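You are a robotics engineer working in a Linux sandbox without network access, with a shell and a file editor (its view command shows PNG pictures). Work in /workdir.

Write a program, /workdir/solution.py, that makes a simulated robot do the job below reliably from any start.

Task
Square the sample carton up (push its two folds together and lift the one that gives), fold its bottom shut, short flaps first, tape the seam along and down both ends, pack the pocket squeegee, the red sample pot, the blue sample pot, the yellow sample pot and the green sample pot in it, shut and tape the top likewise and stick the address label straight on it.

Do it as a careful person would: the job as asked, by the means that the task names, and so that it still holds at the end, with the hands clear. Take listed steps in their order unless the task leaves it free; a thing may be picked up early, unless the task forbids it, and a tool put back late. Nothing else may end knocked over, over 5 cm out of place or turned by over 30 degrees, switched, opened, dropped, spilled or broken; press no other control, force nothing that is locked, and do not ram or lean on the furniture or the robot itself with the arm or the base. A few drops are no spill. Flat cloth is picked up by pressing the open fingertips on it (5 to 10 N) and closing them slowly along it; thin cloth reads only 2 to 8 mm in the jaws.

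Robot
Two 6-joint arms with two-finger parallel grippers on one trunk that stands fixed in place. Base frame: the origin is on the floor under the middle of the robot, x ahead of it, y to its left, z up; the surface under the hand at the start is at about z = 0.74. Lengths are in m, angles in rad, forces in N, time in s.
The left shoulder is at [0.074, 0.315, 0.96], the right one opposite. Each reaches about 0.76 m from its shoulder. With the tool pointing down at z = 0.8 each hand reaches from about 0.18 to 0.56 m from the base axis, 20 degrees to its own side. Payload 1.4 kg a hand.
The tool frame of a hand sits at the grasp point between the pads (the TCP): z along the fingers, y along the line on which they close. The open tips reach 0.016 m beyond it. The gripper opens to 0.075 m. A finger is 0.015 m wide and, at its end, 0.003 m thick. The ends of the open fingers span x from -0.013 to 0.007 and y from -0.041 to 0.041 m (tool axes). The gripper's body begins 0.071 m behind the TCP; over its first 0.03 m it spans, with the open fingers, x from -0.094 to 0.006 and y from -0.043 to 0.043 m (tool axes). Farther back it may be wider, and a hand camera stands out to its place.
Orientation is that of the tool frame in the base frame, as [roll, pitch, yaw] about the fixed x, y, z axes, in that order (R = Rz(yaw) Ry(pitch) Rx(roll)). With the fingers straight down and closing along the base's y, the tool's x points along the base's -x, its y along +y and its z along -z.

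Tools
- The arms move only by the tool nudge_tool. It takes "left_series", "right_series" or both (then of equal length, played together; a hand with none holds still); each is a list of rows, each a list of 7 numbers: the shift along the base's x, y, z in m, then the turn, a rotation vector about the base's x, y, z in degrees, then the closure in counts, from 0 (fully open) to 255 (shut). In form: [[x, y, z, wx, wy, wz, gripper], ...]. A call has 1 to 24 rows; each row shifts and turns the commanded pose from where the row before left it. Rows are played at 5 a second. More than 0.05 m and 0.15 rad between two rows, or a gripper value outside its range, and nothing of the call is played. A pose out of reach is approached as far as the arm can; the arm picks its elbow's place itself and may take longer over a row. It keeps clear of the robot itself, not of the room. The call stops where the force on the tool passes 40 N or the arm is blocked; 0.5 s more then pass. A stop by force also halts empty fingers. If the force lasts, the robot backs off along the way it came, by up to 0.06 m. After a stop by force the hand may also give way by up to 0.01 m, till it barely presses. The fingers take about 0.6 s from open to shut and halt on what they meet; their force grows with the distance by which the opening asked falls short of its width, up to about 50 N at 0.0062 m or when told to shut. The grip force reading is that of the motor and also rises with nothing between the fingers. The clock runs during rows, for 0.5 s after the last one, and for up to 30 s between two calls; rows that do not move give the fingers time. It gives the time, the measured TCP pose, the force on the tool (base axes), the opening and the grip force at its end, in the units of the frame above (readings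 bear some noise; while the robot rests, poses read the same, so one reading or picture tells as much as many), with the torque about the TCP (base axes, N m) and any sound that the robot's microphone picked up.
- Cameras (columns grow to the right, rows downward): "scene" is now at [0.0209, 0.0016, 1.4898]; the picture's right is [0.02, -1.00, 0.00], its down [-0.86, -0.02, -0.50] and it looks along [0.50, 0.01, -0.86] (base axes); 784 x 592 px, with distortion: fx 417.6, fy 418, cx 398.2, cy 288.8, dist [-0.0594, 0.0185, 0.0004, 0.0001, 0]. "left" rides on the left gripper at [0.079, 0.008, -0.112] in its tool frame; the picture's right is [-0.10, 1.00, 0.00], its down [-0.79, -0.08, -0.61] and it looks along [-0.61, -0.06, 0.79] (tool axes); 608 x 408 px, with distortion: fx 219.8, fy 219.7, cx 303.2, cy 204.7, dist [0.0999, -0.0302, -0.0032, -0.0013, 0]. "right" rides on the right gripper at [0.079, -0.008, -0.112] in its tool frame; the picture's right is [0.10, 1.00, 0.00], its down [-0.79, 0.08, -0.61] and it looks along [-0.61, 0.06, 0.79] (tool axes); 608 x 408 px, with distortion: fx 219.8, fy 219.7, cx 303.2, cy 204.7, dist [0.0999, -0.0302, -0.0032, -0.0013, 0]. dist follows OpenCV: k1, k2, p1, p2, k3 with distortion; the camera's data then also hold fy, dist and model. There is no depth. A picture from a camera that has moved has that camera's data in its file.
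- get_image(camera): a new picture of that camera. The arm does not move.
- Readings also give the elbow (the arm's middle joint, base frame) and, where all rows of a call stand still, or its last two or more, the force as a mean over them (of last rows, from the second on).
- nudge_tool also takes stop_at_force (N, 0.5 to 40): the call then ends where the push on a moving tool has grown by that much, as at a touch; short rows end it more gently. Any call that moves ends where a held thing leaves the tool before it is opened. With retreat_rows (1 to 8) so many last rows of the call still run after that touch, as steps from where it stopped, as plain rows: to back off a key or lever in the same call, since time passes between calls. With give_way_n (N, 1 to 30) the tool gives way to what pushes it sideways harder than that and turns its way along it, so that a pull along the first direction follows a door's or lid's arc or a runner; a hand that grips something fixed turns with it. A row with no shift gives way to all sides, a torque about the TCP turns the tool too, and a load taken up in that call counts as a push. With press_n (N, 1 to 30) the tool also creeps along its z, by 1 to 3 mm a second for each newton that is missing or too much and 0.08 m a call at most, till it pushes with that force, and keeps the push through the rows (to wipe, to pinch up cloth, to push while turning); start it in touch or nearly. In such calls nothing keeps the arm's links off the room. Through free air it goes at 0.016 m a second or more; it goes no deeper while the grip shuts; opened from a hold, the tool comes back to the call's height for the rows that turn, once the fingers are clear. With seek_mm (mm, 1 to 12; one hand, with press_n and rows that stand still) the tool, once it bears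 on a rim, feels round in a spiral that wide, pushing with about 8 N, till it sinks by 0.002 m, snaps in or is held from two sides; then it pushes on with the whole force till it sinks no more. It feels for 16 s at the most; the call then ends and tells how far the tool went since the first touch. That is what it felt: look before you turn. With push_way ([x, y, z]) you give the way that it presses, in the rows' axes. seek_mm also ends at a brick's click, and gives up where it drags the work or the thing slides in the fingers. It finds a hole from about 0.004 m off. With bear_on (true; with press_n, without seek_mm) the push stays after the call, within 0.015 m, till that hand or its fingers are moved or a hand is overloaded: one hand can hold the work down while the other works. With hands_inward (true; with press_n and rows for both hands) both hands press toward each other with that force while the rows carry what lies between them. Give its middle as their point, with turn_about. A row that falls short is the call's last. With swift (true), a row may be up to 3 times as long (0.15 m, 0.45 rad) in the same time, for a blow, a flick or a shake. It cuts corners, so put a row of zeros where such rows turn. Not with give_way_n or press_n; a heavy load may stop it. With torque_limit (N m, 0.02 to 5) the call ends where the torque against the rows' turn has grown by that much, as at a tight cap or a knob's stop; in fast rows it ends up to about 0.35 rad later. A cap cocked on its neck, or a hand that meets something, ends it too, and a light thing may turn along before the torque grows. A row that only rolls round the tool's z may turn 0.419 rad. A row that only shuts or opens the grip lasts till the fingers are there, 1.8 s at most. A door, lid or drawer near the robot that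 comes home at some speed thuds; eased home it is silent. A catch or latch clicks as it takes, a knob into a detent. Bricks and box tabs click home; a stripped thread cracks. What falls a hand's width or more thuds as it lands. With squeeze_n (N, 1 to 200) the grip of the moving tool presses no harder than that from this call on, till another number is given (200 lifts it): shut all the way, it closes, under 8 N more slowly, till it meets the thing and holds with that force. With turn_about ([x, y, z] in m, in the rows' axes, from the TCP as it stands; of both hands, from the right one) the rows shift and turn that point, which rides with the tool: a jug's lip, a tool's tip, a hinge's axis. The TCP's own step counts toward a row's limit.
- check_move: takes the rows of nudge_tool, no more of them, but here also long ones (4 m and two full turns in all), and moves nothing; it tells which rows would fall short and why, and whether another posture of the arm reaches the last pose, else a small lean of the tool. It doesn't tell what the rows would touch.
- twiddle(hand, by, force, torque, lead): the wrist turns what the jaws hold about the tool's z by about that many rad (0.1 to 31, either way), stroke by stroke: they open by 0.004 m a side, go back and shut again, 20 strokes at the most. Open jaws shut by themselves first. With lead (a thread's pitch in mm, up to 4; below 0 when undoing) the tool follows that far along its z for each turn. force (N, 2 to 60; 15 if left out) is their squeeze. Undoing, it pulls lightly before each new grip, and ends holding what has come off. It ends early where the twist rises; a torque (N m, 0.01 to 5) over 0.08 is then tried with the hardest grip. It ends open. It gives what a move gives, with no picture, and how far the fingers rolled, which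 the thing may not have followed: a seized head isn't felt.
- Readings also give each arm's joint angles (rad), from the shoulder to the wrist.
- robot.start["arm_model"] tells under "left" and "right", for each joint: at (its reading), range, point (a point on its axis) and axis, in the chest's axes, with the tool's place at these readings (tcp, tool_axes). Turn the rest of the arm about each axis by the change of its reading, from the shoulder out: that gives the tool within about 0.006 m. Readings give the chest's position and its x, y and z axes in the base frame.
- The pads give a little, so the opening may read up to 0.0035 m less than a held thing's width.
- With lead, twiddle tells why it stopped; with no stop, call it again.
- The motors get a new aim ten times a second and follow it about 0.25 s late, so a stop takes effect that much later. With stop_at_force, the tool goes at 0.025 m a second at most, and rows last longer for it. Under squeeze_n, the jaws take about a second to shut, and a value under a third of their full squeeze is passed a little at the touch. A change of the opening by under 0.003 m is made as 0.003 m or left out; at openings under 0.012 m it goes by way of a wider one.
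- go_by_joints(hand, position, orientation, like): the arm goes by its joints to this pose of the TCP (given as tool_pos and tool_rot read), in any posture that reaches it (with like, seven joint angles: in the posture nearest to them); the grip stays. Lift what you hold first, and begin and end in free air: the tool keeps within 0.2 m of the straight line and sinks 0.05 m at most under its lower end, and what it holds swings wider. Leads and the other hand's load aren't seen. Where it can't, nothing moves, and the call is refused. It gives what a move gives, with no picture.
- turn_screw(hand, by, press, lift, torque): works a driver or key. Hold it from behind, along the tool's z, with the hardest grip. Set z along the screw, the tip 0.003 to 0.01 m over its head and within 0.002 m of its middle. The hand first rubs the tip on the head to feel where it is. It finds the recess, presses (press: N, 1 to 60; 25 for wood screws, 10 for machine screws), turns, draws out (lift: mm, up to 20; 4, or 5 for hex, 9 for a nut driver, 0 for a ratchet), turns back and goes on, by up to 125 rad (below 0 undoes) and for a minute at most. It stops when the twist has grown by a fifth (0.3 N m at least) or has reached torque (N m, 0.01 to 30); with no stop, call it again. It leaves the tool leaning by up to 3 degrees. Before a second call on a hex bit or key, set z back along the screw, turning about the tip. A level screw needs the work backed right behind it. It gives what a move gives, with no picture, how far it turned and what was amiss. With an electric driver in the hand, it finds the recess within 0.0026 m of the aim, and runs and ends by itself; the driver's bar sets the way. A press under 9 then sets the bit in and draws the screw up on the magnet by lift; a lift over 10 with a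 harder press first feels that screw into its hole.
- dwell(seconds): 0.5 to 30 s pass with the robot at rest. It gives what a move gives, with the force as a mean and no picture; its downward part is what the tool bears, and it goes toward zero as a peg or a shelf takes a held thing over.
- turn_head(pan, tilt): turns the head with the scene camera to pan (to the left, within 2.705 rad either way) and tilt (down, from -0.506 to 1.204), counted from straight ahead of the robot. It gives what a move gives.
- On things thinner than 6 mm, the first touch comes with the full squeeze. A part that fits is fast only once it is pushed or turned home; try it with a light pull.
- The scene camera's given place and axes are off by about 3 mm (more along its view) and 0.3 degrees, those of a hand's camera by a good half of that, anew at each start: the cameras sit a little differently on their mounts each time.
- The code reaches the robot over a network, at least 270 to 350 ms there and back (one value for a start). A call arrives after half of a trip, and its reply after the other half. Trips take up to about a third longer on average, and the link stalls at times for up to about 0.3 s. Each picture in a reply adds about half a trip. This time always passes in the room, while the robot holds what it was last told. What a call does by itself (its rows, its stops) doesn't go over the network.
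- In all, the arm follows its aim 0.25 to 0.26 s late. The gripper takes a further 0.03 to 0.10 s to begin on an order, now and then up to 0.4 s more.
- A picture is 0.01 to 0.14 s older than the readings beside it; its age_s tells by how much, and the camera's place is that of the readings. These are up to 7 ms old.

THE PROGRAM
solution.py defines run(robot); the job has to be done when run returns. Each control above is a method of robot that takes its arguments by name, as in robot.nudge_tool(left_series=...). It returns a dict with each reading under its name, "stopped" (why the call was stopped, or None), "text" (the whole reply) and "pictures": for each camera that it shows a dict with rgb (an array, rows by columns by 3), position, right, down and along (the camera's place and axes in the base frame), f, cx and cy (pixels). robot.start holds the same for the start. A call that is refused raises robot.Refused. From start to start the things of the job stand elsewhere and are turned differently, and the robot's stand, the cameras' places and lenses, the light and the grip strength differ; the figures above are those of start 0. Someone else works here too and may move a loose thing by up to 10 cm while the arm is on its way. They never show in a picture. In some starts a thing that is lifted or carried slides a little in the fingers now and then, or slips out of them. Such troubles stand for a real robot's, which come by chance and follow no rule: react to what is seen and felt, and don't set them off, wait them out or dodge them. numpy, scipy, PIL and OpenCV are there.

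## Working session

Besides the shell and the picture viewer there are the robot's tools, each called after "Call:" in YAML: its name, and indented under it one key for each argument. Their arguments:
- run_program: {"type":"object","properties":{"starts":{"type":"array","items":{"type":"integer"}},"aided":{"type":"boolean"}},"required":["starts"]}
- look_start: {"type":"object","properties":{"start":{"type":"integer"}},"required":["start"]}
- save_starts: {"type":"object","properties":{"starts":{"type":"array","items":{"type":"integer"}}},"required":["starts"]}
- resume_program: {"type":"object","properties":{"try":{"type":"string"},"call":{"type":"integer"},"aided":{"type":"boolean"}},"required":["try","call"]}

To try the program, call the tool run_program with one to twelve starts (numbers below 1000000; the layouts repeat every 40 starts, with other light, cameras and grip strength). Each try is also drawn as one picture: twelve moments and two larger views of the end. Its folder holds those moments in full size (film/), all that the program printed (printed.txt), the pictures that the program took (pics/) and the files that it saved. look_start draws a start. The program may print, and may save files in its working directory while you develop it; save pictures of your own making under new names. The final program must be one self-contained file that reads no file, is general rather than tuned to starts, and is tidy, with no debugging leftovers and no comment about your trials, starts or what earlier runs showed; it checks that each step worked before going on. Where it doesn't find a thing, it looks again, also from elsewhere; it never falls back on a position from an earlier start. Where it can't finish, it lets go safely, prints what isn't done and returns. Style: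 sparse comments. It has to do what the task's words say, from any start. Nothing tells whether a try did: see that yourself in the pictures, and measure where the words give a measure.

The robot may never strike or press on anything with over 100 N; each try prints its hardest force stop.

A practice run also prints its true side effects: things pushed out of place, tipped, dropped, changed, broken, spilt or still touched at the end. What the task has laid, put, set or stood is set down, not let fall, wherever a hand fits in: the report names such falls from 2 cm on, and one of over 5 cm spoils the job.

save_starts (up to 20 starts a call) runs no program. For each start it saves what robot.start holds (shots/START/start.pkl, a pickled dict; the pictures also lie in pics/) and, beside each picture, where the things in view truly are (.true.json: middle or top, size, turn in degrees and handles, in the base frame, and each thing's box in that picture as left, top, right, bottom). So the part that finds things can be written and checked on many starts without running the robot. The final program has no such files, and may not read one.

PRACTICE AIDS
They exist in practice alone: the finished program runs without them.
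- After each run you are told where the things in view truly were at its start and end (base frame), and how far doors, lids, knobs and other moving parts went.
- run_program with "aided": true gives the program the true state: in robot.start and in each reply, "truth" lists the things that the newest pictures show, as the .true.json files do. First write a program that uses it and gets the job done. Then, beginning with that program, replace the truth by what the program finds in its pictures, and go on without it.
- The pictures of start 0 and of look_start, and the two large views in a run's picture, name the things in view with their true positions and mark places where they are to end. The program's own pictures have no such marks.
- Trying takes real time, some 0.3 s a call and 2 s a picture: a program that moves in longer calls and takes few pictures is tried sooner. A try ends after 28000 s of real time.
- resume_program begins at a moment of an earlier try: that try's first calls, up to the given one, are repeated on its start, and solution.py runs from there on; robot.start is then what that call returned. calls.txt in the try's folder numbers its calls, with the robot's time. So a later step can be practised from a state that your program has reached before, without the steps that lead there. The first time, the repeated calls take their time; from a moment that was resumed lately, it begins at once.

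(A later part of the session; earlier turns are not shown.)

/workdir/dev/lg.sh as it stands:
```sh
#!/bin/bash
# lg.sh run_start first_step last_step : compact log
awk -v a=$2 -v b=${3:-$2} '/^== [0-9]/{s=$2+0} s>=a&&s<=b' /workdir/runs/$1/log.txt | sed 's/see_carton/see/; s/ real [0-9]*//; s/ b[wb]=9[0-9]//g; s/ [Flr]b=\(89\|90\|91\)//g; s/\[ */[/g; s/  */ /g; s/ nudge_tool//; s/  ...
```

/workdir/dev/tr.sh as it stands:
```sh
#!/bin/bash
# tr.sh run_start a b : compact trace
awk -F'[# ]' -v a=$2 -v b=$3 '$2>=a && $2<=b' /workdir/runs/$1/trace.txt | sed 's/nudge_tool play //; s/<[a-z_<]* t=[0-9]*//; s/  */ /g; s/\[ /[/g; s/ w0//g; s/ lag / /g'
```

```bash
cd /workdir/dev && sed -n 371,730p job.py
```

```text
        body.move(right=[shifted(body.pose('right'), d) for d in (0.03 * u - 0.02 * Z, 0.085 * u - 0.03 * Z, 0.1 * u)], step=0.012)
        body.let_up('left')
        body.move(left=shifted(body.aim('left'), 0.008 * (Z - u)), step=0.01)
        self.expect(walls=14)
        self.finish(0.08, walls=12)

    def raise_walls(self):
        """Pushes the right fold up and over toward the left one."""
        body = self.body
        x = self.begin(lambda x: {'left': backstop(x, 48, 0.018, 0.008), 'right': shearing(x, x[3], 0, 0.02)}, 0.08)
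        body.move(left=[backstop(x, 48, 0.004, -0.002), backstop(x, 48, gap=-0.002)], right=shearing(x, x[3]), step=0.006)
        first = max(x[3] + 3, 35)
        body.move(right=[shearing(x, a, np.interp(a, (10, 35), (6, 4))) for a in (x[3], *np.linspace(x[3] + 3, first, 6))], step=0.008)
        body.follow([{'right': shearing(x, a, 4)} for a in np.arange(first + 8, 110, 9)], limit=9, step=0.01)
        body.move(left=backstop(x, 54, gap=-0.002), step=0.006)
        body.follow([{'right': shearing(x, a, 4)} for a in (114, 121, 121)], limit=9, step=0.01)
        self.look()
        body.wait(30)
        body.relax('right')
        body.move(right=[shearing(x, a, 2 * (a > 95)) for a in range(114, 60, -7)] + [shearing(x, 63, 0, 0.02)], step=0.012)
        body.move(left=backstop(x, 48, 0.005, 0.012), step=0.01)
        self.expect_walls(68)
        self.finish(0.08, walls=16)

    def rock(self, angle, seconds):
        """Leads the upper wall over, so that the creases are bent to that angle for a while."""
        body, braced = self.body, self.carton[3] < 78

        def station(x):
            return {'right': on_tube(x, x[3], height=0.015), **({'left': backstop(x, 48, 0.018, 0.008)} if braced else {})}

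        def lead(angles):
            for a in angles:
                body.follow([{'right': on_tube(x, a, np.interp(a, (90, 135), (12, 9)), 0.08 * (a - x[3]))}], limit=6, yielding=['right'], step=0.01)
                if a < 100 and body.lag('right')[2] < -0.012:
                    raise Trouble('the hand slipped on the upper wall')
        x = self.begin(station, 0.05)
        if braced:
            body.move(left=[backstop(x, 48, 0.004, -0.002), backstop(x, 48, gap=-0.002)], step=0.006)
        body.move(right=[on_tube(x, x[3], force) for force in (0, 12)], step=0.008)
        if braced:
            lead(np.arange(x[3] + 5, 101, 6))
            body.move(left=[backstop(x, 48, 0.004, 0.02), backstop(x, 60, 0.06, 0.07)], step=0.015)
            self.park('left')
        first = 98 if braced else x[3]
        lead([*np.linspace(first, angle, int(abs(angle - first) / 7) + 2)[1:], angle])
        body.wait(seconds)
        body.relax('right')
        body.move(right=[on_tube(x, a, 8 * (1 - share), 0.08 * (angle - x[3]) * (1 - share)) for a, share in zip(np.linspace(angle, 91, 6), np.linspace(0, 1, 6))], step=0.01)
        self.expect_walls(88)
        return self.finish(0.06, walls=16)[3]

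    def square_up(self):
        seconds, back, least, self.loose = 20, 90, 74, {'walls': 16}
        for _ in range(10):
            angle = self.carton[3]
            if abs(angle - 90) < 1.6:
                return
            if angle < 5:
                self.expect(walls=2)
                self.open_tube()
            elif angle < least:
                self.raise_walls()
                least = 55
            elif angle < 90:
                self.rock(137, seconds)
                seconds, back = 30, 90
            else:
                back -= 1.2 * (angle - 90)
                self.rock(back, 0.5)
        raise Trouble('the carton does not stay square')

    def turn_bottom_up(self):
        if not self.roll:
            self.square_up()
            self.roll_over()

    def stand_upright(self):
        while self.roll < 270:
            self.roll_over()

    def fold_short(self):
        body, deepest, self.loose = self.body, {'left': 135, 'right': 118 if self.packed else 135}, {'short': 20}

        def station(x, share, first=-25, pushing=1.0):
            angles = {h: first + share * (deepest[h] - first) for h in SIDE}
            return {h: on_short_flap(h, self.rim(x), a, pushing * np.interp(a, (-5, 0, 30, 140), (0, 0.08, 0.2, 0.42))) for h, a in angles.items()}
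        for _ in range(3):
            first = min(0, *self.carton[[5, 7]]) - 25
            x = self.begin(lambda x: station(x, 0, first, 0), 0.06, lambda x: self.room.spare([station(x, share) for share in (0, 0.4, 1)]), (0.41, -0.06, -88))
            body.through([station(x, share, first) for share in np.linspace(0.07, 1, 14)], step=0.012)
            blocked = max(body.lag(h)[2] for h in SIDE) > 0.012
            body.wait(1 if blocked else 30)
            body.through([station(x, share, 55, max(0.0, 1.6 * share - 0.6)) for share in np.linspace(1, 0, 8)], step=0.015)
            self.expect(walls=np.clip(x[3], 88, 92), short=85)
            if self.finish(0.06, short=20)[[5, 7]].min() > 55 and not blocked:
                return self.expect(short=88)
        raise Trouble('the short flaps do not stay down')

    def taping_room(self, x):
        top, r = self.top(x), ROLLER_RADIUS
        u, loads = top[1], (NOTHING, held_by((GRIP_AT, GRIP), GUN_BEADS))
        early = (WALL + 0.015, -0.055, 5), (WALL, 0.018, 8), (0.025, r, 15, -8 * Z)
        late = (-WALL - 0.008, r + 0.002, 33), (-WALL - 0.006, -0.012, 45), (-WALL, -0.058, 47, 4 * u), (-WALL - 0.02, -0.05, 32)
        return min(self.room.spare([{'left': on_seam(top, 18), 'right': rolling(top, *w)} for w in early], (0.036, 0.024), loads),
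                   self.room.spare([{'left': on_corner(top, 12), 'right': rolling(top, *w)} for w in late], (0, 0.024), loads))

    def steadying(self):
        """The right hand's hold and opening while the far flap is folded. Over the goods it must keep the short flap down."""
        return (on_flap_root, 0.0) if self.packed else (astride_near_flap, 0.04)

    def folding_room(self, x):
        rim = self.rim(x)
        room = self.room.spare([{'left': on_far_flap(rim, -22), 'right': self.steadying()[0](rim, 1)}, {'left': on_far_flap(rim, 88, 0.6)},
                                {'left': holding_far_flap(rim, 88, 1.05), 'right': on_near_flap(rim, -22)}])
        return min(room, 0.009 + 0.25 * self.taping_room(x))

    def crease(self, h, first, station):
        """Leads one hand's long flap shut. A station is made from the angle, the moment and the other hand's counterpush."""
        for angle in (-8, 0, 6, 13, 21, 29, 37, 46, 55, 64, 73, 81, 88):
            if angle > first - 12:
                moment = np.interp(angle, (-5, 0, 10, 35, 90), (0, 0.2, 0.4, 0.48, 0.46))
                self.body.move(**station(angle, moment, 14 * moment * np.cos(np.radians(angle))), step=0.012)
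                self.body.correct(h, 5, False)
                self.flap_blocked = np.linalg.norm(self.body.lag(h)) > 0.04
                if self.flap_blocked:
                    raise Trouble('a long flap is blocked')

    def fold_far(self):
        """The right hand keeps the carton in place."""
        body, (hold, opening) = self.body, self.steadying()

        def station(x):
            return {'left': on_far_flap(self.rim(x), x[6] - 22), 'right': hold(self.rim(x), height=0.02)}
        x = self.begin(station, 0.07, self.folding_room, TAPING, right=opening)
        rim = self.rim(x)
        try:
            if opening:
                body.move(right=hold(rim), step=0.008)
                body.jaws(right=0.001)
            body.follow([{'right': hold(rim, share)} for share in (0.12, 0.55, 1)], limit=4, yielding=['right'], step=0.008)
            self.crease('left', x[6], lambda a, moment, push: {'left': on_far_flap(rim, a, moment), 'right': hold(rim, 1, push)})
            body.wait(8)
            body.relax('left')
            body.move(left=[on_far_flap(rim, a, max(0, a - 55) / 90) for a in (88, 78, 68, 58, 48, 30)], step=0.012)
        finally:
            body.let_up(*SIDE)
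            body.jaws(right=opening)
        body.move(right=shifted(body.aim('right'), 0.025 * Z), step=0.012)
        self.expect(long=(x[4], 48))

    def fold_near(self):
        """The left hand keeps the carton in place and the far flap down."""
        body = self.body
        x = self.begin(lambda x: {'left': holding_far_flap(self.rim(x), x[6] - 16), 'right': on_near_flap(self.rim(x), x[4] - 22)}, 0.05, self.folding_room, TAPING)
        rim = self.rim(x)
        body.follow([{'left': holding_far_flap(rim, x[6] + share * (88 - x[6]), 0.52 * share)} for share in (0, 0.25, 0.5, 0.75, 1)], limit=4, step=0.012)
        body.follow([{'left': holding_far_flap(rim, 88, moment)} for moment in (0.8, 1.05)], limit=4, yielding=['left'], step=0.012)
        self.crease('right', x[4], lambda a, moment, push: {'left': holding_far_flap(rim, 88, 1.05, push), 'right': on_near_flap(rim, a, moment)})
        body.wait(30)
        body.relax(*SIDE)
        body.through([{'left': holding_far_flap(rim, a, max(0, a - 55) / 90), 'right': on_near_flap(rim, a, max(0, a - 55) / 90)} for a in (88, 78, 68, 58, 48, 36)], step=0.012)
        self.expect(long=52)

    def fold_long(self):
        if self.flap_blocked and self.carton[6] < 15:
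            self.fold_short()
        self.loose = {'long': 16}
        for _ in range(5):
            (self.fold_far if self.carton[6] < 32 else self.fold_near)()
            if self.finish(0.06, long=16)[[4, 6]].min() > 40:
                return
        raise Trouble('the long flaps do not stay down')

    def close_look(self, h, name, least):
        """A thing's place, turn and height as the hand above it sees them."""
        view, (shape, x), others = self.body.look(h), self.things[name], self.room.solids([name])
        fits = [fit(view, shape, (*x, 0), (span, span, 6 * (name not in POTS), 0.008), others, 2400) for span in (0.006, 0.013, 0.02)]
        return surest(fits, least * (0.83 if name == 'squeegee' else 1))

    def hover(self, h, name, grasp, opening):
        """Lowers an open hand round a thing after a close look at it."""
        least = 0.8
        for _ in range(5):
            shape, x = self.things[name]
            pose = grasp(x)
            self.body.jaws(**{h: opening}, rows=1)
            ways = self.ways_up({h: pose}, 0.085, [name])
            self.room.travel(**{h: ways[h][-1]})
            seen = self.close_look(h, name, least)
            if seen is not None:
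                self.things[name] = shape, seen[:3]
                turn, o = rot(Z, seen[2] - x[2]), standing_at(x)[0] - (seen[3] - np.clip(seen[3], -0.004, 0.003)) * Z
                way = [(standing_at(seen)[0] + turn @ (p - o), turn @ R) for p, R in ways[h]]
                if np.linalg.norm(seen[:2] - x[:2]) > 0.005 and min(self.body.margin(h, pose) for pose in way[:3]) < 0.07:
                    continue
                self.descend({h: way[1:]})
                self.body.move(**{h: way[0]}, step=0.015)
                if self.body.lag(h)[2] < 0.012:
                    self.body.settle(h)
                    return way[0]
                self.rise(0.085, h, skip=[name])
            self.search(h, name)
            if np.linalg.norm((self.things[name][1] - x)[:2]) < 0.008:
                least = max(0.6, least - 0.1)
        raise Trouble(f'the {name} is not where it was seen')

    def lift_gun(self, grasp):
        body = self.body
        for _ in range(3):
            pose = self.hover('right', 'gun', grasp, 0.06)
            body.jaws(right=0, rows=5)
            if 0.017 < body.width('right') < 0.03:
                x = self.things.pop('gun')[1]
                o, G = standing_at(x)
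                self.room.held['right'] = held_by(pose, carried(GUN_BEADS, o + GUN_HEIGHT * Z, G))
                body.load['right'] = 3.7, (o + G @ vec(0.015, 0, GUN_HEIGHT) - pose[0]) @ pose[1]
                return x
            body.jaws(right=0.06)
            self.rise(0.09, 'right')
            self.search('right', 'gun')
        raise Trouble('the tape gun could not be gripped')

    def lay_gun(self, x, pose):
        body = self.body
        body.move(right=shifted(pose, 0.012 * Z), step=0.02)
        body.settle('right')
        body.move(right=pose, step=0.008)
        body.load['right'], self.room.held['right'], self.things['gun'] = (0.0, np.zeros(3)), NOTHING, (GUN, x)
        body.move(right=pose)
        body.jaws(right=0.06)
        self.rise(0.09, 'right', skip=['gun'])

    @staticmethod
    def turned_gun(x, yaw):
        return vec(*x[:2] + ((rot(Z, x[2]) - rot(Z, yaw)) @ HUB)[:2], yaw)

    def wrist_turn(self, x):
        """How far the gun must be turned for the hand to take it with the camera toward its nose."""
        return next((turn for turn in range(0, 60, 2) if self.body.margin('right', on_handle(self.turned_gun(x, x[2] + turn))) > 0.09), 0)

    def turn_gun(self, yaw):
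        ends = self.things['gun'][1], self.turned_gun(self.things['gun'][1], yaw)
        grip = max((rot(Y, -pitch) @ DOWN for pitch in (5, 15, 25, 35)), key=lambda g: min(0.2, *(self.body.margin('right', on_handle(y, grip=g)) for y in ends)))
        x = self.lift_gun(lambda x: on_handle(x, grip=grip))
        way = [self.turned_gun(x, a) for a in np.linspace(x[2], yaw, 5)]
        self.body.move(right=[shifted(on_handle(y, grip=grip), 0.015 * Z) for y in way], step=0.015, turn=0.06)
        self.lay_gun(way[-1], on_handle(way[-1], grip=grip))

    def take_gun(self):
        x = self.things['gun'][1]
        if self.wrist_turn(x) > 8:
            self.turn_gun(x[2] + self.wrist_turn(x))
        self.lift_gun(lambda x: on_handle(x, self.wrist_turn(x)))
        self.room.held['right'] = held_by((GRIP_AT, GRIP), GUN_BEADS)
        self.rise(0.12, 'right')

    def return_gun(self):
        x = self.turned_gun(self.gun_home, self.gun_home[2] + self.wrist_turn(self.gun_home))
        ways = self.ways_up({'right': shifted(on_handle(x), 0.012 * Z)}, 0.11)
        self.room.travel(right=ways['right'][-1])
        self.body.move(right=ways['right'][:0:-1], step=0.025)
        self.lay_gun(x, on_handle(x))

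    def hold_seam(self):
        """Presses both long flaps shut with the left hand. Gives its pose for a push along the seam."""
        body = self.body
        top = self.top(self.begin(lambda x: {'left': on_seam(self.top(x), 0, 0.055)}, 0.04, left=0.07))
        body.follow([{'left': on_seam(top, force, z)} for force, z in ((1, 0.032), (4, 0.022), (8, 0.012), (14, 0.002))], limit=3, step=0.012)
        body.jaws(left=0.036)
        body.relax('left')
        body.move(left=on_seam(top, 18), step=0.012)
        p, R = body.pose('left')

        def brace(push):
            return pressing((p, R), push * top[1] - 18 * Z, p + R @ PAD_EDGE)
        body.move(left=brace(0), step=0.012)
        self.expect(long=90)
        return brace

    def glide(self, top, *way):
        """Takes the gun through the air, round an edge of the carton."""
        self.body.relax('right')
        self.body.move(right=[rolling(top, *w) for w in way], step=0.01, turn=0.05)
        self.body.settle('right')

    def roll_tape(self, top, *way):
        """Rolls the gun on the carton. Gives how far the roller stands from its aim at the end."""
        for w in way:
            self.body.follow([{'right': rolling(top, *w)}], limit=6, yielding=['right'], step=0.008, turn=0.05)
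            lag = roller_of(self.body.pose('right')) - roller_of(self.body.aim('right'))
            if abs(lag[2]) > 0.03 or self.body.width('right') < 0.012:
                raise Trouble('the tape gun lost its way on the carton')
        return lag

    def start_tape(self, top, brace):
        """Sticks the tape's end to the right wall and rolls it up. Gives the carton's top as the roller felt it."""
        body, u = self.body, top[1]
        self.room.travel(right=rolling(top, WALL + 0.02, 0.05, 5))
        for force, lean in ((6, 5), (8, -3), (9, 1)):
            self.glide(top, (WALL + 0.012, -0.056, lean))
            self.roll_tape(top, (WALL, -0.056, lean, -2 * u))
            body.heard = ''
            body.move(left=brace(0.7 * force), right=rolling(top, WALL, -0.056, lean, -force * u), step=0.008)
            off = self.roll_tape(top, *[(WALL, z, lean, -force * u) for z in (-0.045, -0.033, -0.021, -0.011)]) @ u
            top = (top[0] + (off - np.clip(off, -0.005, 0.005)) * u, *top[1:])
            body.relax('right')
            body.move(left=brace(0), right=rolling(top, WALL + 0.003, -0.007, lean), step=0.01)
            if 'rip' in body.heard:
                return top
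            self.glide(top, (WALL + 0.012, -0.011, 5))
        raise Trouble('the tape does not stick')

    def lay_tape(self, top):
        body, u, r = self.body, top[1], ROLLER_RADIUS

        def along(*places):
            return [(s, r, np.interp(s, (-0.1, -0.02, 0.025, 0.1), (32, 20, 15, 12)), -np.interp(s, (-0.1, -0.06), (6, 8)) * Z) for s in places]
        self.glide(top, (WALL + 0.002, 0.018, 8), (HALF_L - 0.01, 0.018, 12))
        self.roll_tape(top, (HALF_L - 0.011, r, 12, -3 * Z), *along(0.095, 0.078, 0.06, 0.042, 0.025))
        body.move(left=[(*body.aim('left'), 0.15 * body.goal['left'][2]), shifted(on_seam(top, 0, 0.025), -0.025 * u)], step=0.012)
        body.jaws(left=0, rows=1)
        body.move(left=[on_corner(top, 0, 0.03), on_corner(top, 0, 0.012)], step=0.02)
        body.settle('left')
        body.follow([{'left': on_corner(top, force)} for force in (3, 8, 14)], limit=3, yielding=['left'], step=0.012)
        self.roll_tape(top, *along(0.02, 0, -0.02, -0.04, -0.06, -0.08, -0.095))
        self.glide(top, (-0.098, r + 0.002, 32), (-0.105, r + 0.008, 32), (-WALL - 0.008, r + 0.002, 33))
        self.glide(top, (-WALL - 0.008, -0.002, 38), (-WALL - 0.006, -0.012, 45))
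        self.roll_tape(top, (-WALL, -0.012, 46, 2 * u), *[(-WALL, z, 47, 4 * u) for z in (-0.014, -0.024, -0.036, -0.048, -0.058)])
        body.heard = ''
        for lean in (42, 37, 32, 28, 24):
            if lean > 35 or 'snap' not in body.heard:
                self.roll_tape(top, (-WALL, -0.058, lean, 4 * u))
        body.relax('right')
        body.move(right=[rolling(top, *w) for w in ((-WALL - 0.002, -0.058, 32), (-WALL - 0.02, -0.05, 30), (-WALL - 0.02, 0, 22), (-WALL - 0.015, 0.06, 15))], step=0.012)
        body.move(right=rolling(top, 0.15, 0.07, 10))

    def is_taped(self):
        c, u, w = self.top(self.see_carton())
        end = c - (HALF_L + 0.002) * u
        return taped_share(self.seen[1], c - 0.09 * u, c + 0.09 * u, w) > 0.6 and taped_share(self.seen[1], end - 0.015 * Z, end - 0.04 * Z, w) > 0.2

    def tape(self):
        self.loose = {'long': 16}
        for _ in range(2):
            self.arrange(self.taping_room, TAPING)
            self.take_gun()
            self.see_carton()
            brace = self.hold_seam()
            self.lay_tape(self.start_tape(self.top(self.see_carton()), brace))
            self.body.let_up('left')
            self.rise(0.07, 'left')
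            self.return_gun()
            self.park()
            if self.is_taped():
                return self.expect(short=90)
        raise Trouble('the tape does not lie on the seam')
```

```bash
cd /workdir/dev && cat pack.py
```

```text
PINCH = vec(-0.003, 0, 0.008)
FLOOR = 0.008
# The hand's pitch in taking each thing, and its stations along the carton's floor: along, across, turn, roll, pitch.
# The hand just fits between the flaps. The red pot sweeps the squeegee to the left end.
SLOTS = {'squeegee': (7, [(0.016, 0, 10, 8, 11)]),
         'red': (6, [(0.06, 0, 0, 0, 30), (0.045, 0, 0, 0, 21), (0.03, 0, 0, 0, 12), (0.011, 0, 0, 0, 3), (0.013, 0.034, 0, 16, 4)]),
         'blue': (6, [(0.058, -0.008, 0, 0, 30), (0.045, -0.022, 0, -8, 21), (0.03, -0.036, 0, -17, 13), (0.011, -0.036, 0, -16, 4)]),
         'yellow': (42, [(0.072, 0.004, 0, 0, 44), (0.076, 0.04, 12, 14, 45)]),
         'green': (42, [(0.074, -0.022, -8, -10, 45)])}
LABEL_BEADS = np.concatenate([beads((0.02, y, -0.01), (0.075, y, -0.062), 0.012, 4) for y in (-0.03, 0, 0.03)])


def tilted(turn, roll, pitch):
    return rot(Z, turn) @ rot(X, roll) @ rot(Y, -pitch) @ DOWN


def aligned(name, x, turn):
    """The thing's place with the turn that it takes on between jaws of that turn."""
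    return vec(x[0], x[1], turn if name in POTS else turn + (x[2] - turn + 90) // 180 * 180)


def gripping(name, x, turn, roll, pitch):
    o, C = standing_at(x)
    R = tilted(turn, roll, pitch)
    if name in POTS:
        return o + 0.037 * Z - R @ PINCH, R
    ahead = C[:, 0] * np.sign(C[:, 0] @ rot(Z, turn)[:, 0])
    return o + 0.033 * ahead + (0.016 + 0.03 * abs(R[2, 1])) * Z - R @ PINCH, R


def beads_of(name, x):
    return carried(POT_BEADS if name in POTS else SQUEEGEE_BEADS, *standing_at(x))


class Job(Folder):
    """Packs and labels the carton."""

    def plan_grip(self, name, x, pitch):
        """The hand's turn, roll and pitch for a thing, as near to that pitch as there is room, and that room."""
        room = self.room.judge('left', [name], 0.068)

        def worth(d):
            askew = abs(aligned(name, x, d[0])[2] - x[2]) % 360 if name not in POTS else 0.0
            askew = min(askew, 360 - askew)
            pose = gripping(name, x, *d)
            margin = min(self.body.margin('left', shifted(pose, d * X)) for d in (0, 0.008))
            return (min(room(pose), 0.006) - 0.06 * max(0, 0.25 - margin) - 0.00002 * (abs(d[2] - pitch) + askew + 3 * abs(d[1]))
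                    - 0.0005 * (max(0, abs(d[2] - pitch) - 12) / 8 + max(0, askew - 20) + max(0, abs(d[1]) - 15)))
        turns = range(-110, 111, 20) if name in POTS else (x[2] + 90) % 180 - 90 + vec(-180, 0, 180)
        radial = heading(-homeward('left', x))
        starts = sorted(((t, 0, p) for t in turns for p in (pitch, pitch + 12, 30)), key=lambda d: 1e-6 * abs(d[0] - radial) - worth(d))
        best = max((climb(worth, d, (15, 5, 8), 90, 0.0059) for d in starts[:2]), key=worth)
        return best, room(gripping(name, x, *best))

    def check_tray(self):
        x, others = self.things['tray'][1], self.room.solids(['tray'])
        fits = (fit(self.view, TRAY, x, (span, span, 200 * span), others, 2400) for span in (0.005, 0.03, 0.1))
        self.things['tray'] = RIM, next((y for y, share in fits if share > 0.88), x)

    def pick(self, name, pitch):
        """Lifts a thing with the left hand. Gives the hand's angles, or nothing if the thing did not come along."""
        body, plans = self.body, []

        def grasp(x):
            angles, room = self.plan_grip(name, x, pitch)
            if room < -0.008:
                raise Trouble(f'the hand has no room at the {name}')
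            plans.append(angles)
            return gripping(name, x, *angles)

        def grips_well():
            return (0.044 if name in POTS else 0.027) < body.width('left') < 0.062
        pose = self.hover('left', name, grasp, 0.068)
        body.jaws(left=0, rows=7, squeeze_n=14)
        if grips_well():
            x = aligned(name, self.things.pop(name)[1], plans[-1][0])
            self.room.held['left'] = held_by(pose, beads_of(name, x))
            self.in_hand, self.upright = (name, plans[-1]), pose[1].T @ rot(Z, x[2])
            self.rise(0.08, 'left', skip=['tray'])
            if grips_well():
                return plans[-1]
            if self.has_hold():
                body.move(left=pose, step=0.012)
        self.release(0.068)
        self.rise(0.08, 'left', skip=[name])
        return None

    def has_hold(self):
        if self.body.width('left') > 0.012:
            return True
        self.in_hand, self.room.held['left'] = None, NOTHING
        return False

    def release(self, opening):
        self.body.jaws(left=opening)
        self.in_hand, self.room.held['left'] = None, NOTHING

    def bring_near(self, name, angles, pitch):
        """Sets the held thing down where the hand can take it anew at that pitch."""
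        room, load, spots = self.room.judge('left', width=0.068), self.room.held['left'], []
        blocks = Blocks(self.room.blocks())
        for reach in np.arange(0.28, 0.5, 0.025):
            for turn in range(-50, 61, 6):
                x = vec(*vec(0.06, 0.3) + reach * rot(Z, turn)[:2, 0], turn)
                gaps = blocks.clearance(beads_of(name, x)) - 0.01, 0.3 * (x[0] - self.room.edge - 0.05)
                if min(gaps) > 0:
                    spots.append((min(*gaps, room(gripping(name, x, turn, *angles[1:])), room(gripping(name, x, turn, 0, pitch)), 0.015) - 0.00002 * abs(turn), x))
        if not spots:
            raise Trouble(f'no free place to take the {name} anew')
        x = max(spots, key=lambda spot: spot[0])[1]
        pose = shifted(gripping(name, x, x[2], *angles[1:]), -0.003 * Z)
        ways = self.ways_up({'left': pose}, 0.085)
        self.room.travel(left=ways['left'][-1])
        if self.has_hold():
            self.descend({'left': ways['left'][1:]})
            self.body.move(left=pose, step=0.008)
            self.things[name] = SHAPES[name], vec(*(pose[0] + pose[1] @ load[:, :3].mean(0))[:2], heading((pose[1] @ self.upright)[:, 0]))
            self.release(0.068)
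            self.rise(0.08, 'left', skip=[name])
            return True
        return False

    def floor_stations(self, name, x):
        o, C = standing_at(x)
        poses = []
        for along, across, *angles in SLOTS[name][1]:
            R = C @ tilted(*angles)
            balls = carried(self.room.held['left'], np.zeros(3), R)
            p = o + C @ vec(along, across, 0) - R @ PINCH
            poses.append((vec(p[0], p[1], TABLE + FLOOR - (balls[:, 2] - balls[:, 3]).min()), R))
        return poses

    def way_out(self, x, pose):
        """Poses that lead up out of the carton: straight past the things in it, then as the flaps leave room."""
        room = self.room.judge('left', ['carton'], 0.062, self.room.held['left'], WELL.blocks(x[:3]))
        return [pose, shifted(pose, 0.025 * Z)] + way_up(room, shifted(pose, 0.05 * Z), 0.14, PINCH, 0.02)

    def lower_in(self, name):
        """Brings the held thing down to the carton's floor. Gives its stations there, or nothing if the way is blocked."""
        body = self.body
        floor = self.floor_stations(name, self.carton)
        way = self.way_out(self.carton, shifted(floor[0], 0.004 * Z))
        self.room.travel(left=way[-1])
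        if not self.has_hold() or not self.in_place():
            return None
        body.settle('left')
        for k in (5, 3, 2, 1, 0):
            body.move(left=way[k:][-2::-1] if k == 5 else way[k:k + 1], step=0.012)
            if body.pose('left')[0][2] - way[k][0][2] > 0.011 or not self.has_hold():
                body.relax('left')
                body.move(left=way[k + 1:], step=0.025)
                return None
            if k > 1:
                body.settle('left', tries=1)
        return floor

    def put_in(self, name):
        body = self.body
        for _ in range(3):
            floor = self.lower_in(name)
            if floor:
                body.move(left=[shifted(pose, 0.003 * Z) for pose in floor] + floor[-1:], step=0.006, turn=0.05, rest=2)
                self.release(0.062)
                body.move(left=self.way_out(self.carton, floor[-1])[1:], step=0.02)
                self.packed.append(name)
                body.look('left')
            self.park('left')
            self.see_carton()
            if floor or not self.has_hold():
                return bool(floor)
            if self.packing_room(self.carton) < -0.005:
                break
        raise Trouble(f'the {name} does not go into the carton')

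    def packing_room(self, x):
        o, C = standing_at(x)
        poses = [touch(o + C @ vec(s, w, height), C @ tilted(0, 470 * w, pitch))
                 for s, w, height, pitch in ((0.016, 0, 0.012, 11), (0.012, 0, 0.1, 3), (0.013, 0.034, 0.09, 4), (0.013, -0.034, 0.09, 4), (0.08, 0, 0.03, 45))]
        return self.room.spare([{'left': pose} for pose in poses])

    def spread(self):
        """Bends the short flaps outward, so that the hand does not land on their edges."""
        body, self.loose = self.body, {'short': 16}

        def station(x, angle, moment=0.0):
            return {h: inside_short_flap(h, self.rim(x), angle, moment) for h in SIDE}
        x = self.begin(lambda x: station(x, 14), 0.05, lambda x: self.room.spare([station(x, a) for a in (14, -55)]), (0.39, -0.05, -85))
        body.through([station(x, a, np.interp(-a, (-5, 0, 30, 55), (0, 0.08, 0.2, 0.25))) for a in np.linspace(5, -55, 7)], step=0.012)
        body.wait(6)
        body.through([station(x, a, moment) for a, moment in ((-45, 0.15), (-30, 0.05), (-15, 0), (0, 0))], step=0.012)
        self.expect(short=-25)
        if self.finish(0.05, walls=2, short=12)[[5, 7]].max() > -8:
            raise Trouble('the top flaps do not stay open')

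    def pack(self, name):
        pitch = SLOTS[name][0]
        self.arrange(self.packing_room, (0.38, -0.025, -76), pressed=False)
        for _ in range(6):
            self.search('left', name, also=[other for other in POTS if other in self.things and other != name])
            self.check_tray()
            angles = self.pick(name, pitch)
            if angles is None:
                continue
            if abs(angles[2] - pitch) > 11 or abs(angles[1]) > 8:
                self.bring_near(name, angles, pitch)
            elif self.put_in(name):
                return self.body.jaws(left=0, rows=1, squeeze_n=200)
        raise Trouble(f'the {name} could not be packed')

    def label_grip(self, x, more=()):
        """The room for the hand at the label's end, and its dip and turn."""
        o, C = standing_at(x)
        room = self.room.judge('right', ['feeder', 'carton'], 0.03, more=[FEEDER.blocks(x)[0], *more])
        options = [(min(0.008, *(room(pinching(o + 0.075 * Z - back * C[:, 1], C[:, 1], dip, turn)) for back in (0.043, 0.088)))
                    - 0.00005 * (abs(dip - 28) + abs(turn - 9)), dip, turn) for dip in (28, 36, 44) for turn in (9, 0, 22, -12)]
        return max(options)

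    def label_place(self, x):
        c, u, w = self.top(x)
        return c - 0.029 * w, u

    def labelling_room(self, x):
        middle, u = self.label_place(x)
        o, C = standing_at(self.things['feeder'][1])
        _, dip, turn = self.grip_for_label
        hand = np.concatenate(arm_beads('right', pinching(o + 0.075 * Z - 0.07 * C[:, 1], C[:, 1], dip, turn), 0.03))
        stations = [{'right': laying(middle, -u, 0.075, turn)}, {'right': shifted(laying(middle, -u, 0.008, turn), 0.03 * u)},
                    {h: on_label(h, middle, u, 0.05, 5) for h in SIDE}]
        return min(self.room.spare(stations, (0.045, 0.045)), Blocks(Carton(270).blocks(x)).clearance(hand) - 0.01)

    def peel(self):
        body = self.body
        for _ in range(3):
            self.search('right', 'feeder')
            x = self.things['feeder'][1]
            (o, C), (_, dip, turn) = standing_at(x), self.label_grip(x, Carton(270).blocks(self.carton))
            along, end = C[:, 1], o + 0.075 * Z - 0.043 * C[:, 1]
            body.jaws(right=0.04, rows=1)
            ways = self.ways_up({'right': pinching(end - 0.03 * along, along, dip, turn)}, 0.08)
            self.room.travel(right=ways['right'][-1])
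            if paper_share(body.look('right'), o + 0.075 * Z, 0.04 * along, 0.022 * C[:, 0]) > 0.4:
                break
        self.descend(ways)
        body.move(right=pinching(end, along, dip, turn), step=0.01)
        body.settle('right')
        body.jaws(right=0)
        self.label_turn, self.room.held['right'] = turn, held_by(pinching(np.zeros(3), X, 25, turn), LABEL_BEADS)
        pull = (0.012, 0.003), (0.03, 0.012), (0.045, 0.04), (0.045, 0.08)
        body.move(right=[pinching(end - back * along + up * Z, along, dip, turn) for back, up in pull], step=0.006)
        body.move(right=pinching(end - 0.045 * along + 0.16 * Z, along, 30, turn), step=0.015)

    def lay_label(self, middle, u):
        self.body.move(right=[laying(middle, -u, height, self.label_turn) for height in (0.062, 0.045, 0.025, 0.008)], step=0.006)

    def leave_label(self, middle, u):
        """Draws the open fingers off the label's end."""
        self.body.jaws(right=0.012)
        turn, self.label_turn, self.room.held['right'] = self.label_turn, None, NOTHING
        self.body.move(right=[shifted(laying(middle, -u, height, turn), back * u) for height, back in ((0.01, 0.03), (0.05, 0.035))], step=0.008)

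    def smooth_label(self, middle, u):
        """The left hand holds the label down while the right one lets go; then both stroke it from the middle out."""
        body = self.body
        body.jaws(left=0.045, rows=1)
        self.room.held['right'] = NOTHING
        self.room.travel(left=on_label('left', middle, u, 0.02, 0, 0.07))
        body.move(left=on_label('left', middle, u, 0.02, 0, 0.015))
        body.settle('left')
        body.follow([{'left': on_label('left', middle, u, 0.02, force)} for force in (2, 5)], limit=4, yielding=['left'], step=0.008)
        self.leave_label(middle, u)
        body.jaws(right=0.045, rows=1)
        body.move(right=[on_label('right', middle, u, 0.03, 0, 0.06), on_label('right', middle, u, 0.012, 0, 0.02)], step=0.025)
        body.settle('right')
        strokes = (0.02, 0.012), (0.025, 0.025), (0.038, 0.038), (0.052, 0.052)
        body.follow([{h: on_label(h, middle, u, along, 5) for h, along in zip(SIDE, both)} for both in strokes], limit=4, yielding=SIDE, step=0.008)
        body.let_up(*SIDE)

    def label(self):
        def over(x):
            middle, u = self.label_place(x)
            return {'right': laying(middle, -u, 0.08, self.label_turn)}
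        if self.label_turn is None:
            self.grip_for_label = self.label_grip(self.things['feeder'][1])
            self.arrange(self.labelling_room, (0.41, -0.06, -90))
            self.peel()
        middle, u = self.label_place(self.begin(over, 0.04))
        if paper_share(self.look(), middle - 0.02 * u + 0.04 * Z, 0.02 * (u + Z), 0.02 * cross(Z, u)) < 0.2:
            self.label_turn, self.room.held['right'] = None, NOTHING
            raise Trouble('the label did not come along')
        self.lay_label(middle, u)
        self.smooth_label(middle, u)
        middle, u = self.label_place(self.finish(0.06))
        if paper_share(self.seen[1], middle, 0.045 * u, 0.028 * cross(Z, u)) < 0.5:
            raise Trouble('the label does not lie in its place')

    def lay_down(self):
        if self.in_hand and self.has_hold():
            self.bring_near(*self.in_hand, SLOTS[self.in_hand[0]][0])
        if self.body.load['right'][0]:
            self.return_gun()

    def return_label(self):
        if self.label_turn is not None:
            o, C = standing_at(self.things['feeder'][1])
            self.room.travel(right=laying(o + 0.075 * Z, C[:, 1], 0.09, self.label_turn))
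            self.lay_label(o + 0.075 * Z, -C[:, 1])
            self.leave_label(o + 0.075 * Z, -C[:, 1])

    def let_go(self, for_good):
        """Takes the hands off the work and lays down what they hold."""
        busy = [h for h in SIDE if self.body.pose(h)[0][2] < PARK[h][0][2] - 0.02 or self.body.goal[h][2].any()]
        lift = [lambda: self.body.let_up(*busy), lambda: self.rise(0.08, *busy)]
        for action in lift * bool(busy) + [self.lay_down] + [self.return_label] * for_good + [self.park, self.park]:
            try:
                action()
            except (Trouble, self.body.robot.Refused):
                continue

    def attempt(self, step):
        """Does a step, if need be anew from where the things then stand."""
        self.loose = {}
        for tries_left in (3, 2, 1, 0):
            try:
                if tries_left < 3 and self.seen:
                    self.see_carton(**self.loose)
                return step()
            except (Trouble, self.body.robot.Refused):
                self.let_go(not tries_left)
                if not tries_left:
                    raise

    def steps(self):
        closing = [('fold the short {} flaps', self.fold_short), ('fold the long {} flaps', self.fold_long), ('tape the {}', self.tape)]
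        return ([('look round', self.take_stock), ('square the carton', self.square_up), ('turn it bottom up', self.turn_bottom_up)]
                + [(text.format('bottom'), step) for text, step in closing] + [('stand it upright', self.stand_upright), ('open its top', self.spread)]
                + [(f'pack the {name}' + ' pot' * (name in POTS), lambda name=name: self.pack(name)) for name in SLOTS]
                + [(text.format('top'), step) for text, step in closing] + [('stick the label on', self.label)])


def run(robot):
    job = Job(robot)
    steps = job.steps()
    for i, (_, step) in enumerate(steps):
        try:
            job.attempt(step)
        except (Trouble, robot.Refused) as trouble:
            print(f'Stopped, as {trouble}. Not done:', '; '.join(text for text, _ in steps[i:]))
            return
```

```bash
cd /workdir/dev && cat dbg.py && set -f && ./tr.sh 076_start77 24 42 | cut -c1-260
```

```text
import pickle, time, os, sys, traceback
np.set_printoptions(precision=4, suppress=True, linewidth=200)
LOG = open('log.txt', 'w')
SEEN = .6
RESUME, STOP, T0 = None, 99, time.time()


def log(*a):
    print(*a, file=LOG, flush=True)


class Counted:
    def __init__(self, robot, n=0):
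        self._r, self.n, self.start, self.Refused = robot, n, robot.start, robot.Refused
        self.truth = {t['name']: t for t in robot.start.get('truth') or []}
        self.fresh = []

    def __getattr__(self, name):
        f = getattr(self._r, name)

        def g(**kw):
            r = f(**kw)
            self.n += 1
            if r.get('truth'):
                self.fresh = [t['name'] for t in r['truth']]
                self.truth.update({t['name']: t for t in r['truth']})
            if name != 'get_image':
                extra = [l[:150] for l in r['text'].split('\n') if not l.startswith(('time_s', 'left_', 'right_', 'chest', 'head pan', 'left joints', 'right joints', 'stops so far', 'heard: rip'))]
                if any(extra):
                    log(f'  #{self.n} {name}', extra)
                TRACE.write(f'#{self.n} {name} {sys._getframe(2).f_code.co_name} {callers()} {state(JOB.body, r)} {"RIP" * ("rip" in r["text"].split())}\n'); TRACE.flush()
            return r
        return g


TRACE = open('trace.txt', 'w')


def callers():
    f, out = sys._getframe(2), []
    while f:
        if isinstance(f.f_locals.get('self'), Bench) and not f.f_code.co_name.startswith(('_', '<')): out.append(f.f_code.co_name)
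        f = f.f_back
    return '<'.join(out[:3])


def state(b, r):
    b.last, s = r if 'left_tool_pos' in r else b.last, ''
    for h in SIDE:
        (p, R), (p0, R0) = b.pose(h), b.aim(h)
        if np.linalg.norm(p0 - PARK[h][0]) > .01:
            s += f' | {h[0]} {(p * 1000).round().astype(int)} lag {((p - p0) * 1000).round().astype(int)} {np.degrees(np.linalg.norm(logm(R @ R0.T))):.0f}d F {np.array(b.last[h + "_force"]).round().astype(int)} w{b.width(h) * 1000:.0f}'
    return f't={b.last["time_s"]:.0f}' + s


def _wrap(owner, name, after):
    f = owner[name] if isinstance(owner, dict) else getattr(owner, name)

    def _g(*a, **k):
        r = f(*a, **k)
        after(r, *a, **k)
        return r
    owner.__setitem__(name, _g) if isinstance(owner, dict) else setattr(owner, name, _g)


def _saved(v, b, camera='scene'):
    v.n = n = b.robot.n; b.robot.view = v
    v.truth = {k: b.robot.truth[k] for k in b.robot.fresh}
    os.makedirs('v', exist_ok=True)
    v.things = {k: (getattr(s, 'roll', None), x) for k, (s, x) in JOB.things.items()}
    pickle.dump(v.__dict__, open(f'v/{n:04d}_{camera}.pkl', 'wb'))


def truth_of(view):
    T = view.truth
    ang = ' '.join(''.join(w[0] for w in k[14:].split()).replace('f', 'F', 1 if 'front' in k else 0).rstrip('f') + f"={T[k]['now']:.0f}" for k in sorted(T) if 'now' in T[k] and abs(T[k]['now']) > 1.5)
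    P = {k[14:].split()[0]: vec(*T[k]['centre']) for k in T if k.endswith('wall')}
    if 'sample carton' in T: P['front'] = vec(*T['sample carton']['centre'])
    for a, b, turn in (('left', 'right', 0), ('front', 'back', None)):
        if a in P and b in P:
            return f'{((P[a] + P[b]) * 500).round().astype(int)} {heading(P[b] - P[a]):.1f} {ang}'
    return ang


def fx(x):
    return '[' + ' '.join(f'{v:.0f}' for v in np.multiply(x[:2], 1000)) + ' ' + ' '.join(f'{v:.1f}' if i < 2 else f'{v:.0f}' for i, v in enumerate(x[2:])) + ']'


SHARES = []
_wrap(Body, 'look', _saved)
_wrap(Bench, 'look', lambda v, job, *a: callers().split('<')[0] not in ('locate', 'views', 'calibrate', 'take_stock', 'in_place') and log(f'  #{v.n} look', truth_of(v)))
_wrap(globals(), 'fit', lambda r, *a, **k: SHARES.append(round(r[1], 2)))


def _located(r, job, pan=None, **free):
    view = job.body.robot.view
    if r[0].roll != job.roll: log('  ** roll is', r[0].roll)
    r = r[1:]
    log(f'  #{view.n} {callers().split("<")[0]} {fx(r[0])} {r[1]:.2f} {"" if r[1] > SEEN else "NOT FOUND"} | T {truth_of(view)}'); SHARES.clear()


TRUE_NAME = {'gun': 'red tape gun', 'feeder': 'address label', 'squeegee': 'pocket squeegee', 'tray': 'goods tray', **{c: c + ' sample pot' for c in POTS}}


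def off(job, name):
    t, x = job.body.robot.truth.get(TRUE_NAME[name]), job.things[name][1]
    return f'{name} {fx(x)}' + (f' err {fx((*(x[:2] - t["centre"][:2]), ((x[2] - t["yaw"] + 180) % 360 - 180) * (name not in POTS)))}' if t else '')


def _moved(r, b, left=None, right=None, **kw):
    for h, w in (('left', left), ('right', right)):
        if w is None: continue
        w = w if isinstance(w, list) else [w]
        ms = [b.cal[h].joints(*p[:2]) for p in w]
        k = int(np.argmin([m for _, m in ms])); q, m = ms[k]
        if m < 0.055:
            log(f'  !! #{b.robot.n} {callers()} {h} margin {m:.2f} at {k}/{len(w)} j{int(np.argmin(np.minimum(q - Q_MIN, Q_MAX - q))) + 1}')


def _arranged(r, job, need, usual, pressed=True):
    log(f'  arranged {fx(job.carton[:3])} need {need(job.carton) * 1000:.0f} stand {job.standing_room(job.roll, job.carton, pressed) * 1000:.0f} clamp {job.clamp_room(job.roll, job.carton)[0] * 1000:.0f}')


def _packed(r, job, name):
    o, C = standing_at(job.carton); T = job.body.robot.truth
    log(f'  put_in {r}', {k[0]: fx((*(C.T @ (vec(*T[TRUE_NAME[k]]['centre']) - o))[:2], T[TRUE_NAME[k]]['centre'][2] * 1000, T[TRUE_NAME[k]]['tilt'], (T[TRUE_NAME[k]]['yaw'] - job.carton[2]) * (k not in POTS))) for k in job.packed if TRUE_NAME[k] in T})


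def _released(way, job, x, pose):
    room = job.room.judge('left', ['carton'], 0.061, job.room.held['left'], WELL.blocks(x[:3]))
    log(f'  way room {[round(room(p) * 1000) for p in way]}')


_wrap(Bench, 'locate', _located)
_wrap(globals(), 'taped_share', lambda r, *a: log('  taped', r))
_wrap(globals(), 'paper_share', lambda r, *a: log(f'  paper {r:.2f}'))
_wrap(Bench, 'search', lambda r, job, h, *names, **k: log('  search', '; '.join(off(job, n) for n in names)))
_wrap(Bench, 'arrange', _arranged)
_wrap(Folder, 'hover', lambda r, job, h, name, *a: log(f'  #{job.body.robot.n} hover', off(job, name), max(SHARES[-3:])))
_wrap(Job, 'plan_grip', lambda r, job, name, *a: log(f'  grip {name} {r[0].round()} room {r[1] * 1000:.0f}'))
_wrap(Job, 'lower_in', lambda r, job, n: r or log(f'  #{job.body.robot.n} lower_in failed'))
_wrap(globals(), 'still_there', lambda r, *a: r < .88 and log(f'  #{JOB.body.robot.n} still_there {r:.2f}'))
_wrap(Job, 'put_in', _packed)
_wrap(Body, 'move', _moved)
_let_go = Job.let_go
Job.let_go = lambda job, final: (log(f'  ** #{job.body.robot.n} TROUBLE', sys.exc_info()[1], '<'.join(f.name for f in traceback.extract_tb(sys.exc_info()[2])[::-1] if f.name[0] not in '_<')), _let_go(job, final))
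_wrap(Room, 'route', lambda r, room, h, goal: r[1] < -0.004 and log(f'  !! route {h} {callers()} {r[1] * 1000:.0f}'))


def keep(job, i):
    b = job.body
    d = {k: v for k, v in b.__dict__.items() if k not in ('robot', 'cal', 'last')}
    more = {k: v for k, v in job.__dict__.items() if k not in ('body', 'room', 'things', 'view', 'seen', 'loose')}
    more['backdrops'] = {p: {**v.__dict__, 'slopes': {}} for p, v in job.backdrops.items()}
    things = {k: (getattr(s, 'roll', None), x) for k, (s, x) in job.things.items()}
    room = {k: v for k, v in job.room.__dict__.items() if k not in ('body', 'things', 'known', 'trunk')}
    pickle.dump((d, {h: c.x for h, c in b.cal.items()}, b.robot.n, b.robot.truth, more, things, room), open(f'state_{i}.pkl', 'wb'))


def run(robot):
    global JOB
    JOB = job = Job(Counted(robot))
    b, first = job.body, 0
    if RESUME:
        first = RESUME[1]
        d, cal, b.robot.n, b.robot.truth, more, things, room = pickle.load(open(f'/workdir/runs/{RESUME[0]}/state_{first}.pkl', 'rb'))
        b.__dict__.update(d); job.__dict__.update(more); room['fixed'][:2] = job.room.fixed; job.room.__dict__.update(room)
        b.cal = {h: Calibration(h, x) for h, x in cal.items()}
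        for p in PANS:
            v = View.__new__(View); v.__dict__.update(more['backdrops'][p] if 'backdrops' in more else pickle.load(open('/workdir/runs/048_start16/v/0036_scene.pkl', 'rb')))
            if 'backdrops' not in more: v.backdrop = None; backdrop(v, v.things['carton'][1])
            job.backdrops[p] = v
        job.things.update({k: (SHAPES[k] if r is None else Carton(r), x) for k, (r, x) in things.items()})
        job.packed = list(job.packed); job.see_carton()
    for i, (text, step) in list(enumerate(job.steps()))[first:STOP]:
        keep(job, i)
        log(f'== {i} {text} call {b.robot.n} t={b.last["time_s"]:.0f} real {time.time() - T0:.0f}')
        try:
            job.attempt(step)
            if i == 0: log('  edge', round(job.room.edge, 3), 'poster', [p[0].round(3) for p in job.room.fixed[2:]])
        except Exception:
            log(traceback.format_exc()[-900:])
            return
    keep(job, i + 1)
    log(f'== end call {b.robot.n} t={b.last["time_s"]:.0f} real {time.time() - T0:.0f}')
#25 calibrate | r [260 -59 934] [0 2 0] 0d F [1 -2 0] w75 
#27 calibrate | r [250 -199 922] [0 1 0] 0d F [1 1 2] w75 
#29 calibrate | r [240 -197 903] [-5 -29 -7] 84d F [-1 -1 -2] w75 
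#30 calibrate | r [240 -197 903] [-5 -29 -7] 84d F [-1 -1 -1] w75 
#31 let_go | r [240 -197 903] [0 0 0] 0d F [-1 -1 -1] w75 
#32 rise | r [241 -196 906] [1 1 -76] 0d F [0 -1 -1] w75 
#33 go_by_joints anchor park | r [241 -197 906] [0 0 0] 0d F [0 0 0] w75 
#34 park 
#35 park 
#36 park 
#37 let_go | r [241 -198 906] [0 0 0] 0d F [0 0 -1] w75 
#38 rise | r [241 -198 906] [0 0 -80] 0d F [-1 -1 -2] w75 
#39 go_by_joints anchor park | r [241 -198 906] [0 0 0] 0d F [1 1 0] w75 
#40 park 
#41 park 
#42 park 
```

```bash
cd /workdir/dev && set -f && W=220 ./lg.sh 076_start72 15 16 | tail -30; tail -5 ../runs/076_start72/printed.txt; tail -12 ../runs/076_start72/trace.txt | cut -c1-260
```

```text
 #730 hover gun [369 -494 16.3] err [2 2 0.3] 1.03
 #733 see [341 -187 -70.3 89.2 52 88 54 88] 0.89 | T [340 -191 792] -158.6 bt=53 Ft=53 lt=92 rt=89 rw=88
 #736 still_there 0.80
 #747 see [342 -189 -71.6 89.2 90 88 90 88] 1.06 | T [340 -190 792] -71.2 bt=90 Ft=90 lt=92 lw=88 rt=90 rw=88
 #756 ['heard: snap, rip']
 #783 ['right: row 7 (row 7: the arm would meet the other arm; short by 0.003 m and 0.0 rad)', 'the left forearm leant on something, up to 5 N']
 #784 ['the left forearm leant on something, up to 9 N']
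 #785 ['the left forearm leant on something, up to 12 N']
 #786 ['right: row 5 (row 5: the arm would meet the other arm; short by 0.011 m and 0.052 rad)', 'the left forearm leant on something, up to 12 N']
 ** #786 TROUBLE a pose is out of reach play<move<glide<lay_tape<tape<attempt
 #787 ['the left forearm leant on something, up to 12 N']
 #788 ['the left forearm leant on something, up to 10 N']
 #790 ['right: row 1 (row 1: the arm would meet the other arm; short by 0.011 m and 0.035 rad)']
 #792 ['heard: snap']
 #794 see [342 -187 -70.8 89.2 78 88 85 88] 0.77 | T [340 -190 792] -159.0 bt=90 Ft=90 lt=92 rt=90 rw=88
 arranged [342 -187 -70.8] need -8 stand 16 clamp 22
Traceback (most recent call last):
 File "solution.py", line 2633, in run
 job.attempt(step)
 ~~~~~~~~~~~^^^^^^
 File "solution.py", line 2430, in attempt
 return step()
 File "solution.py", line 2092, in tape
 self.take_gun()
 ~~~~~~~~~~~~~^^
 File "solution.py", line 1996, in take_gun
 x = self.things['gun'][1]
 ~~~~~~~~~~~^^^^^^^
KeyError: 'gun'

#782 nudge_tool play roll_tape<lay_tape<tape t=1764 | l [377 -93 854] lag [-3  2 -1] 1d F [ 1 -2 14] w0 | r [ 294  -26 1040] lag [-1  1  0] 0d F [ 0 -4  3] w22 RIP
#783 nudge_tool play glide<lay_tape<tape t=1766 | l [377 -93 854] lag [-3  2 -1] 1d F [ 0 -1 14] w0 | r [ 286   -1 1046] lag [  4 -12   7] 3d F [ 0 -7 -6] w22 
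#784 nudge_tool play glide<lay_tape<tape t=1767 | l [377 -93 854] lag [-3  2 -1] 1d F [ 0 -1 14] w0 | r [ 285    1 1046] lag [  3 -10   7] 3d F [  0 -11  -5] w22 
#785 nudge_tool play glide<lay_tape<tape t=1768 | l [377 -93 854] lag [-3  2 -1] 1d F [ 0 -3 13] w0 | r [ 285    3 1046] lag [ 3 -8  6] 3d F [ -1 -13  -7] w22 
#786 nudge_tool play glide<lay_tape<tape t=1770 | l [377 -93 854] lag [-3  2 -1] 1d F [ 0 -3 13] w0 | r [ 287    3 1044] lag [ 16 -39  51] 16d F [ -1 -13   0] w22 
#787 nudge_tool play let_go<attempt t=1772 | l [382 -94 861] lag [ 5 -1  7] 1d F [ 8 -4 -1] w0 | r [ 288    3 1042] lag [ 2  0 -2] 0d F [  1 -10  -1] w22 
#788 nudge_tool play rise<let_go<attempt t=1774 | l [383 -94 929] lag [ 6 -2 -5] 1d F [ 3 -1 -1] w0 | r [ 277   30 1020] lag [ -9  26 -25] 11d F [-1 -2 -4] w22 
#789 go_by_joints anchor return_gun<lay_down<let_go t=1775 | l [383 -94 929] lag [ 6 -2 -5] 1d F [ 0  0 -2] w0 | r [ 276   33 1008] lag [-11  30 -36] 12d F [ 0  0 -4] w22 
#790 nudge_tool play return_gun<lay_down<let_go t=1777 | l [383 -94 929] lag [ 6 -2 -5] 1d F [-2  1 -1] w0 | r [ 278   30 1028] lag [-41 554 143] 155d F [ 0 -6 -6] w22 
#791 go_by_joints anchor park<let_go<attempt t=1778 | l [383 -94 929] lag [ 6 -2 -5] 1d F [ 2  0 -1] w0 | r [ 275   34 1017] lag [ -2   4 -12] 2d F [ 0 -4 -4] w22 
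#792 nudge_tool play park<let_go<attempt t=1782 
#793 nudge_tool play park<let_go<attempt t=1785 
```

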